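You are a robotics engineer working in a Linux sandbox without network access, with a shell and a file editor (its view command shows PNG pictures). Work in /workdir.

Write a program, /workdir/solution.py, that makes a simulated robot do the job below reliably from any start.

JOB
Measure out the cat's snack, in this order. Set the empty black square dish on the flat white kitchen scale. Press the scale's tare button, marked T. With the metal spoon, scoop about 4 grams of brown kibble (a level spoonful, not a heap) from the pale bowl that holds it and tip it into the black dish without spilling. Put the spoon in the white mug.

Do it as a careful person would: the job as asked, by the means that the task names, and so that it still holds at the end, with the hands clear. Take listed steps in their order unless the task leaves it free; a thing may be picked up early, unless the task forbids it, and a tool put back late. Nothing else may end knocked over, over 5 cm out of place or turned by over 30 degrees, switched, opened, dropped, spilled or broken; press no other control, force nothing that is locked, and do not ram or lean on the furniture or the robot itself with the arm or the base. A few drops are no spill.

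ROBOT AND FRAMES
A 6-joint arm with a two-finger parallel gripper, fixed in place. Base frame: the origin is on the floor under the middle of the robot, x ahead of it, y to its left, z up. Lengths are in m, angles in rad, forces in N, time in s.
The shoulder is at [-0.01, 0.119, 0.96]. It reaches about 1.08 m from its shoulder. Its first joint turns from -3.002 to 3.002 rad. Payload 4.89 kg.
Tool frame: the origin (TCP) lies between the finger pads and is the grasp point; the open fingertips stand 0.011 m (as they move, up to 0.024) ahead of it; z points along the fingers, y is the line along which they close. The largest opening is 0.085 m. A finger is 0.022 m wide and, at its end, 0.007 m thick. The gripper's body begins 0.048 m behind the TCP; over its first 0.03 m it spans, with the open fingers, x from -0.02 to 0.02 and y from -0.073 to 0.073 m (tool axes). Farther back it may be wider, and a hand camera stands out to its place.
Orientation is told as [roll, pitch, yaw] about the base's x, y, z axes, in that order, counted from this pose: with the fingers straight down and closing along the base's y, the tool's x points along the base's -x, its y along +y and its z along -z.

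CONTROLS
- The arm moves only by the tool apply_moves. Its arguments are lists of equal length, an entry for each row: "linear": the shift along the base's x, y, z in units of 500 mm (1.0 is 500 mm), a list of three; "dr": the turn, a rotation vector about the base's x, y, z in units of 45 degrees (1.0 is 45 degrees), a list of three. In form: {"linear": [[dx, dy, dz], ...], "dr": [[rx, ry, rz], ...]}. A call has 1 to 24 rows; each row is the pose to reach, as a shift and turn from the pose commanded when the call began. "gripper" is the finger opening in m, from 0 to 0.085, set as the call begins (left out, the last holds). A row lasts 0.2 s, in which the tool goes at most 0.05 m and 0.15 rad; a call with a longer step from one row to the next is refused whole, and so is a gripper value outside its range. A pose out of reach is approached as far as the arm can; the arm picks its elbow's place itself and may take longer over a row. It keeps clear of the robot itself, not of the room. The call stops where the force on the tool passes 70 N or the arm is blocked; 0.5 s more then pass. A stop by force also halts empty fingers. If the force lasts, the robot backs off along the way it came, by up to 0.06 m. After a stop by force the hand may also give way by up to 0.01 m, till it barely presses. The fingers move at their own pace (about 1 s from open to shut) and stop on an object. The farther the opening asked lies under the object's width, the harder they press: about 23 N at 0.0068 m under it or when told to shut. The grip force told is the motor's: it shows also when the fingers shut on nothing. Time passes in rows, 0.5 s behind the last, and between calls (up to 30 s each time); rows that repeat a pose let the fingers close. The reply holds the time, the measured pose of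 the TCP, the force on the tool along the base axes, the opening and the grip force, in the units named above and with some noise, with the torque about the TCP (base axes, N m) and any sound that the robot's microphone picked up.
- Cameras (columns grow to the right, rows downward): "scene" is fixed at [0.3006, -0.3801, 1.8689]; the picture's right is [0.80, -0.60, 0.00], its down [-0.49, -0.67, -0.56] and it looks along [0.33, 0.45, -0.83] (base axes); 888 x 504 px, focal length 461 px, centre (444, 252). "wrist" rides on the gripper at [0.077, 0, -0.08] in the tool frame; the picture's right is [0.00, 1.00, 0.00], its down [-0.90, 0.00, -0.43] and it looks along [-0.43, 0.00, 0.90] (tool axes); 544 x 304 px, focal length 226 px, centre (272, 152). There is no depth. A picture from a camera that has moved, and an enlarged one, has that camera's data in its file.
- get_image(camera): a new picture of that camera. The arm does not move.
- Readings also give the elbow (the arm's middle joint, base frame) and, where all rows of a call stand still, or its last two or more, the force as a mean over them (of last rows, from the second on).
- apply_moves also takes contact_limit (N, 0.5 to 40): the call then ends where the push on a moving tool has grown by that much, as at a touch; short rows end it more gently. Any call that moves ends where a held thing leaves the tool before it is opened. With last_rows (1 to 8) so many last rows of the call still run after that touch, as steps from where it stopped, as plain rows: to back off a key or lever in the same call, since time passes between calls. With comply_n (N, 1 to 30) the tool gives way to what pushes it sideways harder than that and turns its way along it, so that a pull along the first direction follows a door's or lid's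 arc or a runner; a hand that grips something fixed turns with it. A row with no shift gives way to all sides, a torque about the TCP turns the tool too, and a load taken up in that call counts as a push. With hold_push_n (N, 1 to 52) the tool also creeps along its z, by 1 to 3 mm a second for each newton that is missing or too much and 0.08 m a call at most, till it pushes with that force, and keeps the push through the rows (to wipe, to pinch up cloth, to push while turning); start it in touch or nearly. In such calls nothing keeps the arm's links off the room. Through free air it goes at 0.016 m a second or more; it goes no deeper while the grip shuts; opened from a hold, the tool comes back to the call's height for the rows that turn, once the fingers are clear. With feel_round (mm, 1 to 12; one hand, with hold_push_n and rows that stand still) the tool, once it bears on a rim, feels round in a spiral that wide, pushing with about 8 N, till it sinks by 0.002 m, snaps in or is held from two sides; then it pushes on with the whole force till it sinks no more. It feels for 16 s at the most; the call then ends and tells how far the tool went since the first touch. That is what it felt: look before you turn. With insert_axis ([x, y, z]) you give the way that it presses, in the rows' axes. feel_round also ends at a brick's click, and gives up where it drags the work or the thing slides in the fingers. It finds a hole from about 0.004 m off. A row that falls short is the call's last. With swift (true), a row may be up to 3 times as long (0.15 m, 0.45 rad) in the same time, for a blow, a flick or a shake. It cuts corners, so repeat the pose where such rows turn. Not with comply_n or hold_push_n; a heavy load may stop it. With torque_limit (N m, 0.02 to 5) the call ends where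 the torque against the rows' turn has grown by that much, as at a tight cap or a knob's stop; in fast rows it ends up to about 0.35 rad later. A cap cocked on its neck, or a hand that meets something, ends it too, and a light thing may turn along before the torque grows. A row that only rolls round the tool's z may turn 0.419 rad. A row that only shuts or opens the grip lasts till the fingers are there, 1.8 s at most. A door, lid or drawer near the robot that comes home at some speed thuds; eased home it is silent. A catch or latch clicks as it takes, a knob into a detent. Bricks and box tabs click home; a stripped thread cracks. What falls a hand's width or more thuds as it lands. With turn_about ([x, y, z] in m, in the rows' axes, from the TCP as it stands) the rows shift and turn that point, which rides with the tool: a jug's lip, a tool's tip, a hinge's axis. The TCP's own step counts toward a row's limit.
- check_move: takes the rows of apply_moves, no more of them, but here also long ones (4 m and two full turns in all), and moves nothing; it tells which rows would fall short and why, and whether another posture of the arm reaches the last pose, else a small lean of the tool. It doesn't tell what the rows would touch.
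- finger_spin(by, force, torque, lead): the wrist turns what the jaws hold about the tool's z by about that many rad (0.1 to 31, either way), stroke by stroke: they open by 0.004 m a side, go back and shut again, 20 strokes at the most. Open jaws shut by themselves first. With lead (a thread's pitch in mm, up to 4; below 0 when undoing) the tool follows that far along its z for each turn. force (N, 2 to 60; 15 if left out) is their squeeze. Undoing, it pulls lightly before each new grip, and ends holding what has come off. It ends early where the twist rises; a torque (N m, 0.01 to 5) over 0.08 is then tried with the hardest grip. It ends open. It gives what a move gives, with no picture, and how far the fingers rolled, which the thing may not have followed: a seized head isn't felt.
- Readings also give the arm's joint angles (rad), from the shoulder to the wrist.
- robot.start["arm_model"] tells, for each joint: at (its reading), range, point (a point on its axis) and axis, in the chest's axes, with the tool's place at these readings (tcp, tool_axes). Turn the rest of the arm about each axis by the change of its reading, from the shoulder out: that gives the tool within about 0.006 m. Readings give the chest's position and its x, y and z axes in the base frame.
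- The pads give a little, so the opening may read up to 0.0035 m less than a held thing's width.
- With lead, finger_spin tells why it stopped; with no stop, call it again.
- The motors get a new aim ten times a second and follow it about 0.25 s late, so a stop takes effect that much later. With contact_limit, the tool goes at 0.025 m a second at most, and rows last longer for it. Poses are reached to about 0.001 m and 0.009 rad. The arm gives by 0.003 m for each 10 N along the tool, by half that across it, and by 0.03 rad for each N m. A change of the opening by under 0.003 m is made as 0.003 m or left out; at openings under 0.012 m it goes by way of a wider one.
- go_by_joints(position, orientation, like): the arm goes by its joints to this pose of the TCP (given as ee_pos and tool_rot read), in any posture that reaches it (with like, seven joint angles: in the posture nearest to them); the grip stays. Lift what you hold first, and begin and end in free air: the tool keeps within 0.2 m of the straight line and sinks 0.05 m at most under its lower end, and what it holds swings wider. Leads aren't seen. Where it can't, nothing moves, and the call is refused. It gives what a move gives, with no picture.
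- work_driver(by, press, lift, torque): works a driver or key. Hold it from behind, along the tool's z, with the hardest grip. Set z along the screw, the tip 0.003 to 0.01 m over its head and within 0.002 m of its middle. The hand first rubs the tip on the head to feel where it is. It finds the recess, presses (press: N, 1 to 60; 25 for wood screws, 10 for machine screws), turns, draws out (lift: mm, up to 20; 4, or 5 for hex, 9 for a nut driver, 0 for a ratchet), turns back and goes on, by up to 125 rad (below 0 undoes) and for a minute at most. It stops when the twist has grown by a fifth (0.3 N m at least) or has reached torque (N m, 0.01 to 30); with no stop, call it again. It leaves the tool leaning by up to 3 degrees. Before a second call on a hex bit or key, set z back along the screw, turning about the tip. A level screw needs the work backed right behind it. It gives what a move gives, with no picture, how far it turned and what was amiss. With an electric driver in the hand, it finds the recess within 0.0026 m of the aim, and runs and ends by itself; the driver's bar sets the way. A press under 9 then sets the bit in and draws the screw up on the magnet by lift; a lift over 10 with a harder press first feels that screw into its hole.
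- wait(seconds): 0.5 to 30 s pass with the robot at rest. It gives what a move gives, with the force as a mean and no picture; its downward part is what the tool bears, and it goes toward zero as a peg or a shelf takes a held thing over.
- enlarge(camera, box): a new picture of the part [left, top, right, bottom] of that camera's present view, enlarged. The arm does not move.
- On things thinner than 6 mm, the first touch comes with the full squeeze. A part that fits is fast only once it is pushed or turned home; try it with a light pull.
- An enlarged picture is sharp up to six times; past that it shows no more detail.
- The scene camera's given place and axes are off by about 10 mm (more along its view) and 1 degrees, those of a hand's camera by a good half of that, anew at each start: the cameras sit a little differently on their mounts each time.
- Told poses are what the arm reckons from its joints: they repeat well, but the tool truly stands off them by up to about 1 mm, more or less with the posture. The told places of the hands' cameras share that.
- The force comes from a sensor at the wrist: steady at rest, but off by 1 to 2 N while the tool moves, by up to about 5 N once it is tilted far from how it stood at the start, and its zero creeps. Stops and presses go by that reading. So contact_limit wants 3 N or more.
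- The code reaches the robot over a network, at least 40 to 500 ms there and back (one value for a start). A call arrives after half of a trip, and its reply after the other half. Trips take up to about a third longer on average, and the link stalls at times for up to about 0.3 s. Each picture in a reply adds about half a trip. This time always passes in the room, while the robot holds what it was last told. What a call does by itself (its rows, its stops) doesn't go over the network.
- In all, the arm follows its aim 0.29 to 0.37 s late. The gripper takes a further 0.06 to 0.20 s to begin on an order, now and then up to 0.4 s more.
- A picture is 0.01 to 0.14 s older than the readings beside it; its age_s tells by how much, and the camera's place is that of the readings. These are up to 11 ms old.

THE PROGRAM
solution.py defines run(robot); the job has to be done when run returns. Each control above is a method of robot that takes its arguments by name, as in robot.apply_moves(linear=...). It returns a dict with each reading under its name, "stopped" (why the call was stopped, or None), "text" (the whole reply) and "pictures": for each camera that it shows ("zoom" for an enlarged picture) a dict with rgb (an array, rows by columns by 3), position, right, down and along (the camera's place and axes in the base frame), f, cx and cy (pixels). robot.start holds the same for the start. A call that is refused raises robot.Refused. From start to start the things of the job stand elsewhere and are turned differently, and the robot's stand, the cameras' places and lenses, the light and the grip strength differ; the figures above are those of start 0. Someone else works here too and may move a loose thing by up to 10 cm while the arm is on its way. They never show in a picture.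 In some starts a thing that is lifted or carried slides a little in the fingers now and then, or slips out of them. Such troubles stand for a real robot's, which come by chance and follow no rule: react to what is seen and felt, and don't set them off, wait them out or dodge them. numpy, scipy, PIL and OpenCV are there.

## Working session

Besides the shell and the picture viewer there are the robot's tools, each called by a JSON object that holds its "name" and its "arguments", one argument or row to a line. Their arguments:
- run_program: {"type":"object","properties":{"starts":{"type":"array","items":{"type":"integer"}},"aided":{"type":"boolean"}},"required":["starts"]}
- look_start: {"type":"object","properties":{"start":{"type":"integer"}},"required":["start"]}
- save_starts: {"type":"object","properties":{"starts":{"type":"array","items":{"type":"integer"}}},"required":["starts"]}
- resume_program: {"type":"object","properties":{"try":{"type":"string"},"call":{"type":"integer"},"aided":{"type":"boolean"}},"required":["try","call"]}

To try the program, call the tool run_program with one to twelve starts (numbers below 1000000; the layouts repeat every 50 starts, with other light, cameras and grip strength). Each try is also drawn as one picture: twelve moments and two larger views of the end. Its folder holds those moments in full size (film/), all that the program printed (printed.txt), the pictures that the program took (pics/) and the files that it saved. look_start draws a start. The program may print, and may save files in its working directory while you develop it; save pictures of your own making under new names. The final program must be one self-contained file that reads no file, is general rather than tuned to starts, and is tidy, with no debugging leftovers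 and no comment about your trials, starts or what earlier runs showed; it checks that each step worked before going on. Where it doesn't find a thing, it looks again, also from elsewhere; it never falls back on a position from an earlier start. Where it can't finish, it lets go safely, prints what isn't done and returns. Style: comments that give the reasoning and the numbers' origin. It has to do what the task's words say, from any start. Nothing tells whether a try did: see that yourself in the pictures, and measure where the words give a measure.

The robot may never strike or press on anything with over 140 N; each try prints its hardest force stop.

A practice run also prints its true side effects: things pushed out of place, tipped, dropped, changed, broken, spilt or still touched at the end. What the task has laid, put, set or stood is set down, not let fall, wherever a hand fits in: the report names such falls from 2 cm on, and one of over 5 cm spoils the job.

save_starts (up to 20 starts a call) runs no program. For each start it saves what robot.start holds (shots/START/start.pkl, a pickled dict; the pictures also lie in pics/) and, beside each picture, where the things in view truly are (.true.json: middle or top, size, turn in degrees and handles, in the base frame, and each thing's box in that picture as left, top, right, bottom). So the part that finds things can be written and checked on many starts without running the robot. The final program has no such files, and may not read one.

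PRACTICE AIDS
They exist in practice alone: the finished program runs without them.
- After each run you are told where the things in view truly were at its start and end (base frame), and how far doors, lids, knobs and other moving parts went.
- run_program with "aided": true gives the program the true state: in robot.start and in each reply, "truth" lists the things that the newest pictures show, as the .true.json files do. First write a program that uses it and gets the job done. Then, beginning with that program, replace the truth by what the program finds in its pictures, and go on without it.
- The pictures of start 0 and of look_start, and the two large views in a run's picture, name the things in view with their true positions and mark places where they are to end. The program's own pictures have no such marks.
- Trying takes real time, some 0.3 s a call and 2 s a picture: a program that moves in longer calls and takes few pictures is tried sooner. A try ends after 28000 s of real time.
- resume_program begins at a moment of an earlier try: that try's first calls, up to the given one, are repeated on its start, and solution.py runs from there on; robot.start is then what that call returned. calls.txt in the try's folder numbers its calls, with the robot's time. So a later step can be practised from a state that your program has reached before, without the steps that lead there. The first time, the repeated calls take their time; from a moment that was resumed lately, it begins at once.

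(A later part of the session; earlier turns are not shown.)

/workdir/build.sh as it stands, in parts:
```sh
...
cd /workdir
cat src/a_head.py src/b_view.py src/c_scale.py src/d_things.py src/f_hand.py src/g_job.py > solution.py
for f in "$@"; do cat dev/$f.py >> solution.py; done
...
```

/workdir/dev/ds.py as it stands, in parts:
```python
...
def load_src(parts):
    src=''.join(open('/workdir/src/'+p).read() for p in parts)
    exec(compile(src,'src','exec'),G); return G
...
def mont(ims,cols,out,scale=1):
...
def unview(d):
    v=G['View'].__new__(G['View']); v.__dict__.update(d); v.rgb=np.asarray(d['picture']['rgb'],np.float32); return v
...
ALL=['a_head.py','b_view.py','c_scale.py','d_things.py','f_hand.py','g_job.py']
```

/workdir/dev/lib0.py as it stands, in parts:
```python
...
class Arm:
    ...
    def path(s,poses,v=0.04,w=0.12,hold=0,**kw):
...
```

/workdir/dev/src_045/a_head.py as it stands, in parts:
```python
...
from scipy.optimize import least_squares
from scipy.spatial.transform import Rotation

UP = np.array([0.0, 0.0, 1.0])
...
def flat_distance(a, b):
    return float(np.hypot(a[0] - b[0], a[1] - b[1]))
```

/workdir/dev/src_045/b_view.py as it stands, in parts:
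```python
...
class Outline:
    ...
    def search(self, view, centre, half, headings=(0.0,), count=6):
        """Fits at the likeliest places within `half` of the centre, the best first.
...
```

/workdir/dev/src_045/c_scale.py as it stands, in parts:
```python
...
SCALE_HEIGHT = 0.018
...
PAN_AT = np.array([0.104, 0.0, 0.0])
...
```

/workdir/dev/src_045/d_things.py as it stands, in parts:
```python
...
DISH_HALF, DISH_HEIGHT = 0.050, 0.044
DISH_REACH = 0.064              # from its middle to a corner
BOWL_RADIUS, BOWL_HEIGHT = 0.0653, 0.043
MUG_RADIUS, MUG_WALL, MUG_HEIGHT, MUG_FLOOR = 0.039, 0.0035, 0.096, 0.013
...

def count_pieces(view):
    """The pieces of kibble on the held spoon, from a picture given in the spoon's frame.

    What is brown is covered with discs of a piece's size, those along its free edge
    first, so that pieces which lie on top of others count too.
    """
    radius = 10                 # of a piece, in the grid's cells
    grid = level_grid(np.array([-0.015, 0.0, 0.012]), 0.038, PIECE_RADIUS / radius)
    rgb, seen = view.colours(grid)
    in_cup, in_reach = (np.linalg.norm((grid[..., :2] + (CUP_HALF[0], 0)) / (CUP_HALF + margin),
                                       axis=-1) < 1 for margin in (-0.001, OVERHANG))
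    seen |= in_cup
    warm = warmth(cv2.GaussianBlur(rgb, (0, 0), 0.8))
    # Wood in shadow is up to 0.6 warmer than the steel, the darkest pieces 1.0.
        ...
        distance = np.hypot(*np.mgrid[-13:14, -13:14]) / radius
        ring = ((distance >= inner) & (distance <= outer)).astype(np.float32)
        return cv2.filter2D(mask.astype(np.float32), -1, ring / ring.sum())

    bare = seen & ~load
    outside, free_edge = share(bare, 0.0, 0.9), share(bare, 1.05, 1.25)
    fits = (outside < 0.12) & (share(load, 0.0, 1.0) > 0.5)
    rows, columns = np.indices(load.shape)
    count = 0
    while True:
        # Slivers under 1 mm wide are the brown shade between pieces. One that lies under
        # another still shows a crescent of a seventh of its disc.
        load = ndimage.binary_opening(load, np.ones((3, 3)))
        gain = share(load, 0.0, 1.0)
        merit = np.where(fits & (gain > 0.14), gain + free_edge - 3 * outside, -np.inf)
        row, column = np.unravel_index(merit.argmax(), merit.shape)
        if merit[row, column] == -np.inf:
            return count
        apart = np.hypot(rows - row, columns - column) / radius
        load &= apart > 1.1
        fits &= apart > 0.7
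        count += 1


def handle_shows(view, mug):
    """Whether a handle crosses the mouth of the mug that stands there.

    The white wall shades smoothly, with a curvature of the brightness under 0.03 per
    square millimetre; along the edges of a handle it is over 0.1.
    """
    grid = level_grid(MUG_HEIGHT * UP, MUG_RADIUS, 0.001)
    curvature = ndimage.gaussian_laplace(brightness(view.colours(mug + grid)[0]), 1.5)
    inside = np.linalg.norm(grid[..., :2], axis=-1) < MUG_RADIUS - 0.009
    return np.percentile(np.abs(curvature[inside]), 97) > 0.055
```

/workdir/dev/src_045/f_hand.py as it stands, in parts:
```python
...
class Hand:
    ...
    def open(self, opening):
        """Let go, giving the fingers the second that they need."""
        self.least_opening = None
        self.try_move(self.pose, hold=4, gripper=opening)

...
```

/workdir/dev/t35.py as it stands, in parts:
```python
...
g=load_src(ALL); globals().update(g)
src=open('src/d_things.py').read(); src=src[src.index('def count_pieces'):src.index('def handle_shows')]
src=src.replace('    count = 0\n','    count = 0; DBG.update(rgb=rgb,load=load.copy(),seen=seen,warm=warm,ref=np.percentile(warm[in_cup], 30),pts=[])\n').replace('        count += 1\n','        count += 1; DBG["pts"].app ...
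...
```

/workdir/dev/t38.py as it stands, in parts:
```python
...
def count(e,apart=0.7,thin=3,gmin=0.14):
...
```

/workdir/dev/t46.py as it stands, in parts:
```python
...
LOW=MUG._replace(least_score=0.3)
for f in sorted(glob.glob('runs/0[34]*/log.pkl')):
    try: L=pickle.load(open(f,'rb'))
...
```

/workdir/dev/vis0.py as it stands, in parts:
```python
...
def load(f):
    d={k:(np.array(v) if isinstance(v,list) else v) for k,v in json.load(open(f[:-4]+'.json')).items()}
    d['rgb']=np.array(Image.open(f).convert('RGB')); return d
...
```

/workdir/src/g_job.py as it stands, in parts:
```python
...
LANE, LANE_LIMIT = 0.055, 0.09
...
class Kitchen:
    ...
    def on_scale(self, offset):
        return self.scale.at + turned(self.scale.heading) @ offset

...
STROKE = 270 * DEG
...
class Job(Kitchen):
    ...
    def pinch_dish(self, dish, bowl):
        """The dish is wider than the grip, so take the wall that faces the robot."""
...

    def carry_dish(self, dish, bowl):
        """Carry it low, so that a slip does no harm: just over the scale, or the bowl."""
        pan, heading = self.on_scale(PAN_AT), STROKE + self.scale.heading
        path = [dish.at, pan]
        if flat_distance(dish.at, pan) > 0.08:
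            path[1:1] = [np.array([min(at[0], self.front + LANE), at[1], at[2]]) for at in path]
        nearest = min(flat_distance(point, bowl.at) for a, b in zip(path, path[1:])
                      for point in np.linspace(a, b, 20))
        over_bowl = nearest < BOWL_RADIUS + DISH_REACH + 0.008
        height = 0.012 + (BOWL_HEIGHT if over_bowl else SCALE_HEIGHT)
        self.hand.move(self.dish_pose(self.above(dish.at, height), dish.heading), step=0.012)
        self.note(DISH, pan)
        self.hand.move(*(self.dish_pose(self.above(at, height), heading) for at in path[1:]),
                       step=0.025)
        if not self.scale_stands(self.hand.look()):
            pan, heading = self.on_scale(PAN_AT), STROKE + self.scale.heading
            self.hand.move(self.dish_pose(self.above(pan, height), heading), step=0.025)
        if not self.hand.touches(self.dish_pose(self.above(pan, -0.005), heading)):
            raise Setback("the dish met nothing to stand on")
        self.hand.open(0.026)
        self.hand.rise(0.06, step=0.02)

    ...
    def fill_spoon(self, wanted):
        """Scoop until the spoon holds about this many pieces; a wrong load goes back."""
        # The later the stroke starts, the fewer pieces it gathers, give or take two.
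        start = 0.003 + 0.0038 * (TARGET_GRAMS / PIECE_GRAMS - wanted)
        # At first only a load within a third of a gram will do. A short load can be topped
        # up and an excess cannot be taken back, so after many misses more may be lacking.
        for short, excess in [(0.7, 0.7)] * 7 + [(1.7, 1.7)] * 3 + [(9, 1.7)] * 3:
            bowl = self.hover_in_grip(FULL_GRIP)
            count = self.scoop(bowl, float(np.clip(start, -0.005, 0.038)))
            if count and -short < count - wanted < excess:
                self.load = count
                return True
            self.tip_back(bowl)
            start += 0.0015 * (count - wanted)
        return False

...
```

```bash
cd /workdir && sed -n 283,302p src/g_job.py; cat > dev/t49.py <<'EOF'
import sys,glob,pickle; sys.path.insert(0,'dev')
from ds import *
g=load_src(ALL); globals().update(g)
ims=[]
for r in sys.argv[1:]:
    L=pickle.load(open(r+'/log.pkl','rb'))
    cs=[e for e in L if e['tag']=='count' and e['n'] in (8,9)]
    d=[e for e in L if e['tag']=='dish']
    for e,txt,gam in ((cs[0],'count %d'%cs[0]['n'],0.7),(d[-1],r[5:],0.5)):
        pic=(e['views'][0] if 'views' in e else e['view'])['picture']['rgb']
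        im=cv2.resize((255*(np.asarray(pic)/255.)**gam).astype(np.uint8),(544,304)).copy()
        cv2.putText(im,txt,(5,15),0,0.5,(255,255,0)); ims.append(im)
mont(ims,2,'a')
EOF
python dev/t49.py runs/047_start1156 runs/047_start1645 runs/047_start1697 runs/047_start1480; grep -h read_display runs/047_start1697/trace.txt
```

```text
    # The dish

    def place_dish(self):
        """See that the dish stands in the middle of the pan, and put it there if not."""
        self.done.discard(STEPS[0])
        for _ in range(3):
            dish = self.locate(DISH)
            if flat_distance(dish.at, self.on_scale(PAN_AT)) < 0.012:
                self.done.add(STEPS[0])
                return
            bowl = self.locate(BOWL)
            if not self.served:
                self.done.discard(STEPS[1])      # the tare has to come after this
            self.carry_dish(self.pinch_dish(dish, bowl), bowl)
            self.scale_stands(self.look_at(self.scale.at))
        raise Setback("the dish is not on the pan")

    @staticmethod
    def dish_pose(foot, heading):
        """The pinch on a wall of a dish standing there, the pads reaching 0.03 down it."""
   8.9 read_display -> 0
  84.2 read_display -> 0
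 180.4 read_display -> 3
 233.9 read_display -> 4
 289.7 read_display -> 4
```

View /workdir/view/a.png

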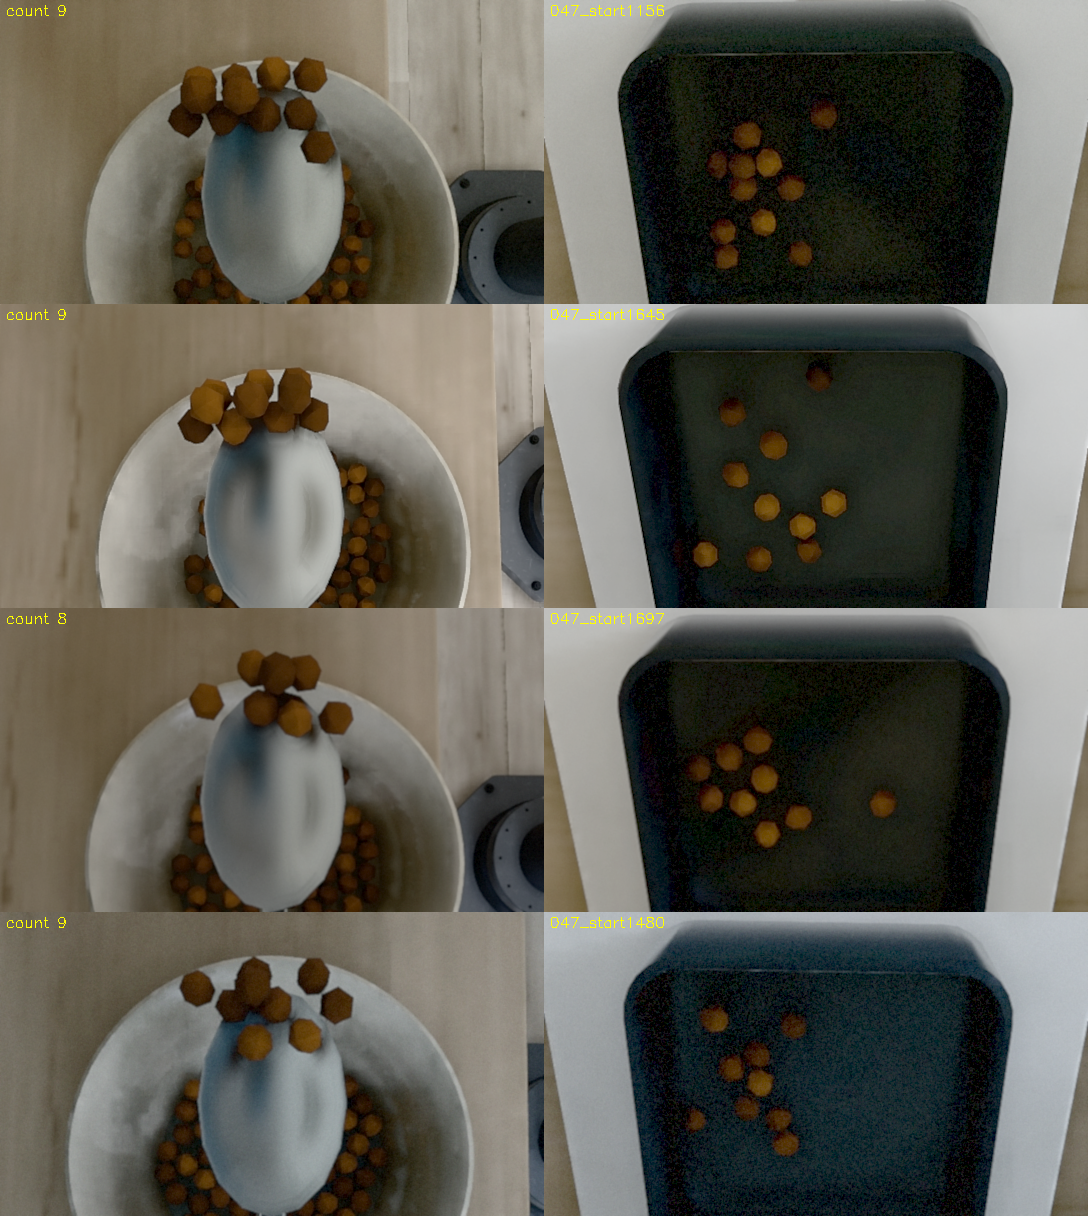

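```bash
cd /workdir && cat > dev/t50.py <<'EOF'
import sys,glob,pickle,re; sys.path.insert(0,'dev')
from ds import *
import inspect
g=load_src(ALL)
src=open('src/d_things.py').read()
f=src[src.index('def count_pieces'):src.index('def handle_shows')]
f=f.replace('count = 0','count = 0; C=[]').replace('return count','return C').replace('count += 1','C.append((row,column,gain[row,column]))').replace('def count_pieces','def discs')
exec(f,g); globals().update(g)
rows=[]
for r in sorted(glob.glob('runs/0[34]*/log.pkl')):
    r=r[:-8]
    try: L=pickle.load(open(r+'/log.pkl','rb'))
    except Exception: continue
    T=open(r+'/trace.txt').read().split('\n')
    cs=[e for e in L if e['tag']=='count']
    k=-1; first=None
    for l in T:
        if ' scoop ' in l and '->' in l: k+=1
        m=re.search(r'read_display -> (\d+)',l)
        if m and k>=0: first=(k,int(m.group(1))); break
    if first is None or first[1]==0 or first[0]>=len(cs): continue
    C=np.array(discs(unview(cs[first[0]]['views'][0])))
    if len(C)<6: continue
    D=np.hypot(*(C[:,None,:2]-C[None,:,:2]).transpose(2,0,1))/10+9*np.eye(len(C))
    d=np.sort(D[np.triu_indices(len(C),1)])
    rows.append((len(C),first[1],r[5:],int((d<1.5).sum()),int((d<1.75).sum()),round(C[:,2].sum(),1),d[:3].round(2).tolist()))
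for x in sorted(rows): print(*x)
EOF
python dev/t50.py
```

```text
6 3 030_start25 0 0 5.9 [2.26, 2.27, 2.3]
6 3 030_start26 0 0 5.8 [2.28, 2.33, 2.37]
7 3 035_start183 0 0 6.8 [2.3, 2.38, 2.39]
7 3 035_start83 0 0 6.6 [2.33, 2.36, 2.44]
8 3 035_start133 0 0 7.6 [2.21, 2.31, 2.33]
8 3 043_start41 1 1 6.8 [0.71, 1.91, 1.94]
8 3 047_start1697 1 4 6.6 [0.71, 1.6, 1.61]
8 4 031_start18 2 2 6.3 [1.25, 1.3, 2.15]
8 4 031_start21 0 0 7.4 [2.2, 2.2, 2.3]
8 4 031_start27 1 1 7.3 [1.36, 1.79, 1.84]
8 4 032_start28 1 1 7.1 [0.78, 1.84, 2.01]
8 4 032_start29 0 0 7.6 [2.33, 2.38, 2.4]
8 4 032_start52 2 2 6.8 [1.2, 1.24, 2.24]
8 4 032_start75 0 0 7.5 [2.33, 2.36, 2.42]
8 4 032_start76 1 2 7.1 [1.39, 1.56, 1.92]
8 4 039_start283 0 0 7.2 [2.27, 2.28, 2.33]
8 4 039_start81 0 1 7.5 [1.5, 1.8, 1.98]
8 4 041_start117 1 1 6.8 [0.92, 1.77, 2.0]
8 4 041_start129 2 3 6.9 [1.32, 1.49, 1.53]
8 4 041_start138 0 0 7.3 [2.27, 2.33, 2.33]
8 4 041_start183 0 0 7.7 [2.24, 2.28, 2.33]
8 4 041_start383 2 2 6.6 [1.28, 1.3, 1.8]
8 4 043_start103 0 0 7.7 [2.14, 2.3, 2.31]
8 4 043_start116 2 3 6.6 [1.0, 1.43, 1.58]
8 4 043_start146 0 0 7.7 [2.33, 2.33, 2.38]
8 4 043_start91 0 0 7.6 [2.25, 2.26, 2.28]
8 4 043_start94 1 1 6.9 [0.71, 1.91, 1.94]
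8 4 047_start1102 0 1 7.2 [1.52, 1.96, 2.01]
8 4 047_start1208 3 6 6.2 [1.03, 1.22, 1.41]
8 4 047_start1261 0 0 7.3 [2.13, 2.26, 2.33]
8 4 047_start1314 3 6 6.0 [0.9, 1.02, 1.49]
8 4 047_start1370 1 2 7.2 [1.24, 1.75, 1.8]
8 4 047_start1423 1 2 7.2 [1.39, 1.55, 1.92]
8 4 047_start1589 0 0 7.5 [2.2, 2.22, 2.33]
9 4 031_start3 0 0 8.3 [2.24, 2.26, 2.33]
9 4 032_start64 0 0 8.3 [2.16, 2.25, 2.33]
9 4 032_start66 0 3 8.1 [1.53, 1.62, 1.71]
9 4 032_start67 0 0 8.6 [2.28, 2.35, 2.47]
9 4 035_start233 1 1 8.0 [0.91, 1.77, 1.84]
9 4 035_start33 1 2 8.2 [1.17, 1.55, 2.01]
9 4 039_start133 2 2 8.2 [1.3, 1.49, 2.05]
9 4 039_start333 0 0 8.2 [2.16, 2.16, 2.24]
9 4 039_start86 0 1 8.3 [1.64, 1.84, 1.89]
9 4 039_start88 1 1 8.2 [1.44, 1.84, 2.2]
9 4 039_start89 2 2 8.1 [1.35, 1.43, 2.06]
9 4 041_start102 0 0 8.5 [2.28, 2.3, 2.3]
9 4 041_start130 1 1 8.3 [1.17, 2.01, 2.12]
9 4 041_start136 0 0 8.5 [2.28, 2.33, 2.37]
9 4 043_start104 0 0 8.6 [2.24, 2.25, 2.33]
9 4 043_start118 0 0 8.2 [2.25, 2.38, 2.4]
9 4 043_start121 2 2 8.2 [1.28, 1.44, 2.06]
9 4 043_start125 1 1 7.8 [0.72, 1.92, 2.2]
9 4 043_start126 3 3 7.5 [0.76, 1.46, 1.49]
9 4 043_start127 0 0 8.5 [2.26, 2.34, 2.42]
9 4 047_start1480 2 2 7.5 [1.02, 1.36, 1.84]
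9 5 047_start1156 2 2 7.6 [1.1, 1.2, 1.79]
9 5 047_start1645 3 3 7.2 [0.85, 0.94, 1.36]
```

```bash
cd /workdir && python - <<'EOF'
import sys; sys.path.insert(0,'dev')
def sub(p,a,b):
    s=open(p).read(); assert s.count(a)==1,(p,a,s.count(a)); open(p,'w').write(s.replace(a,b))
p='src/d_things.py'
sub(p,'''    first, so that pieces which lie on top of others count too.
''','''    first, so that pieces which lie on top of others count too. Such a pile may hide one
    altogether, so it counts half a piece more.
''')
sub(p,'''    count = 0
    while True:
''','''    centres = []
    while True:
''')
sub(p,'''            return count
''','''            # Side by side, pieces show 2.1 radii apart or more; in a pile, under 1.7.
            return len(centres) + 0.5 * (len(centres) > 1 and pdist(centres).min() < 1.9 * radius)
''')
sub(p,'''        count += 1
''','''        centres.append((row, column))
''')
sub(p,'''DISH_REACH = 0.064              # from its middle to a corner
''','')
sub('src/a_head.py','''from scipy.spatial.transform import Rotation
''','''from scipy.spatial.distance import pdist
from scipy.spatial.transform import Rotation
''')
p='src/g_job.py'
sub(p,'''    def carry_dish(self, dish, bowl):
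        """Carry it low, so that a slip does no harm: just over the scale, or the bowl."""
        pan, heading = self.on_scale(PAN_AT), STROKE + self.scale.heading
        path = [dish.at, pan]
        if flat_distance(dish.at, pan) > 0.08:
            path[1:1] = [np.array([min(at[0], self.front + LANE), at[1], at[2]]) for at in path]
        nearest = min(flat_distance(point, bowl.at) for a, b in zip(path, path[1:])
                      for point in np.linspace(a, b, 20))
        over_bowl = nearest < BOWL_RADIUS + DISH_REACH + 0.008
        height = 0.012 + (BOWL_HEIGHT if over_bowl else SCALE_HEIGHT)
''','''    def carry_dish(self, dish):
        """Carry it just higher than the bowl, so that a slip does no harm.

        That is 0.029 over the scale, about as far as the dish can slide down the pads.
        """
        pan, heading = self.on_scale(PAN_AT), STROKE + self.scale.heading
        height, path = BOWL_HEIGHT + 0.004, [dish.at, pan]
        if flat_distance(dish.at, pan) > 0.08:
            path[1:1] = [np.array([min(at[0], self.front + LANE), at[1], at[2]]) for at in path]
''')
sub(p,'self.carry_dish(self.pinch_dish(dish, bowl), bowl)','self.carry_dish(self.pinch_dish(dish, bowl))')
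sub(p,'[(0.7, 0.7)] * 7 + [(1.7, 1.7)] * 3 + [(9, 1.7)] * 3','[(0.7, 0.7)] * 5 + [(1.7, 0.7)] * 5 + [(9, 1.7)] * 3')
EOF
grep -n DISH_REACH src/*.py; awk 'length>100' src/*.py; cat > dev/t51.py <<'EOF'
import sys,glob,pickle; sys.path.insert(0,'dev')
from ds import *
g=load_src(ALL); globals().update(g)
for r in sorted(glob.glob('runs/047*/log.pkl')):
    print(r[5:-8],[(e['n'],float(count_pieces(unview(e['views'][0])))) for e in pickle.load(open(r,'rb')) if e['tag']=='count'])
EOF
python dev/t51.py; ./build.sh trace
```

```text
047_start1102 [(5, 5.5), (8, 8.5)]
047_start1156 [(10, 10.0), (11, 11.5), (9, 9.5)]
047_start1208 [(7, 7.0), (12, 12.5), (8, 8.5)]
047_start1261 [(8, 8.0)]
047_start1314 [(7, 7.5), (8, 8.5)]
047_start1370 [(8, 8.5)]
047_start1423 [(10, 10.5), (8, 8.5)]
047_start1480 [(9, 9.5)]
047_start1534 []
047_start1589 [(8, 8.0)]
047_start1645 [(7, 7.0), (9, 9.5)]
047_start1697 [(7, 7.5), (8, 8.5), (3, 3.0), (2, 2.0)]
1626 solution.py
```

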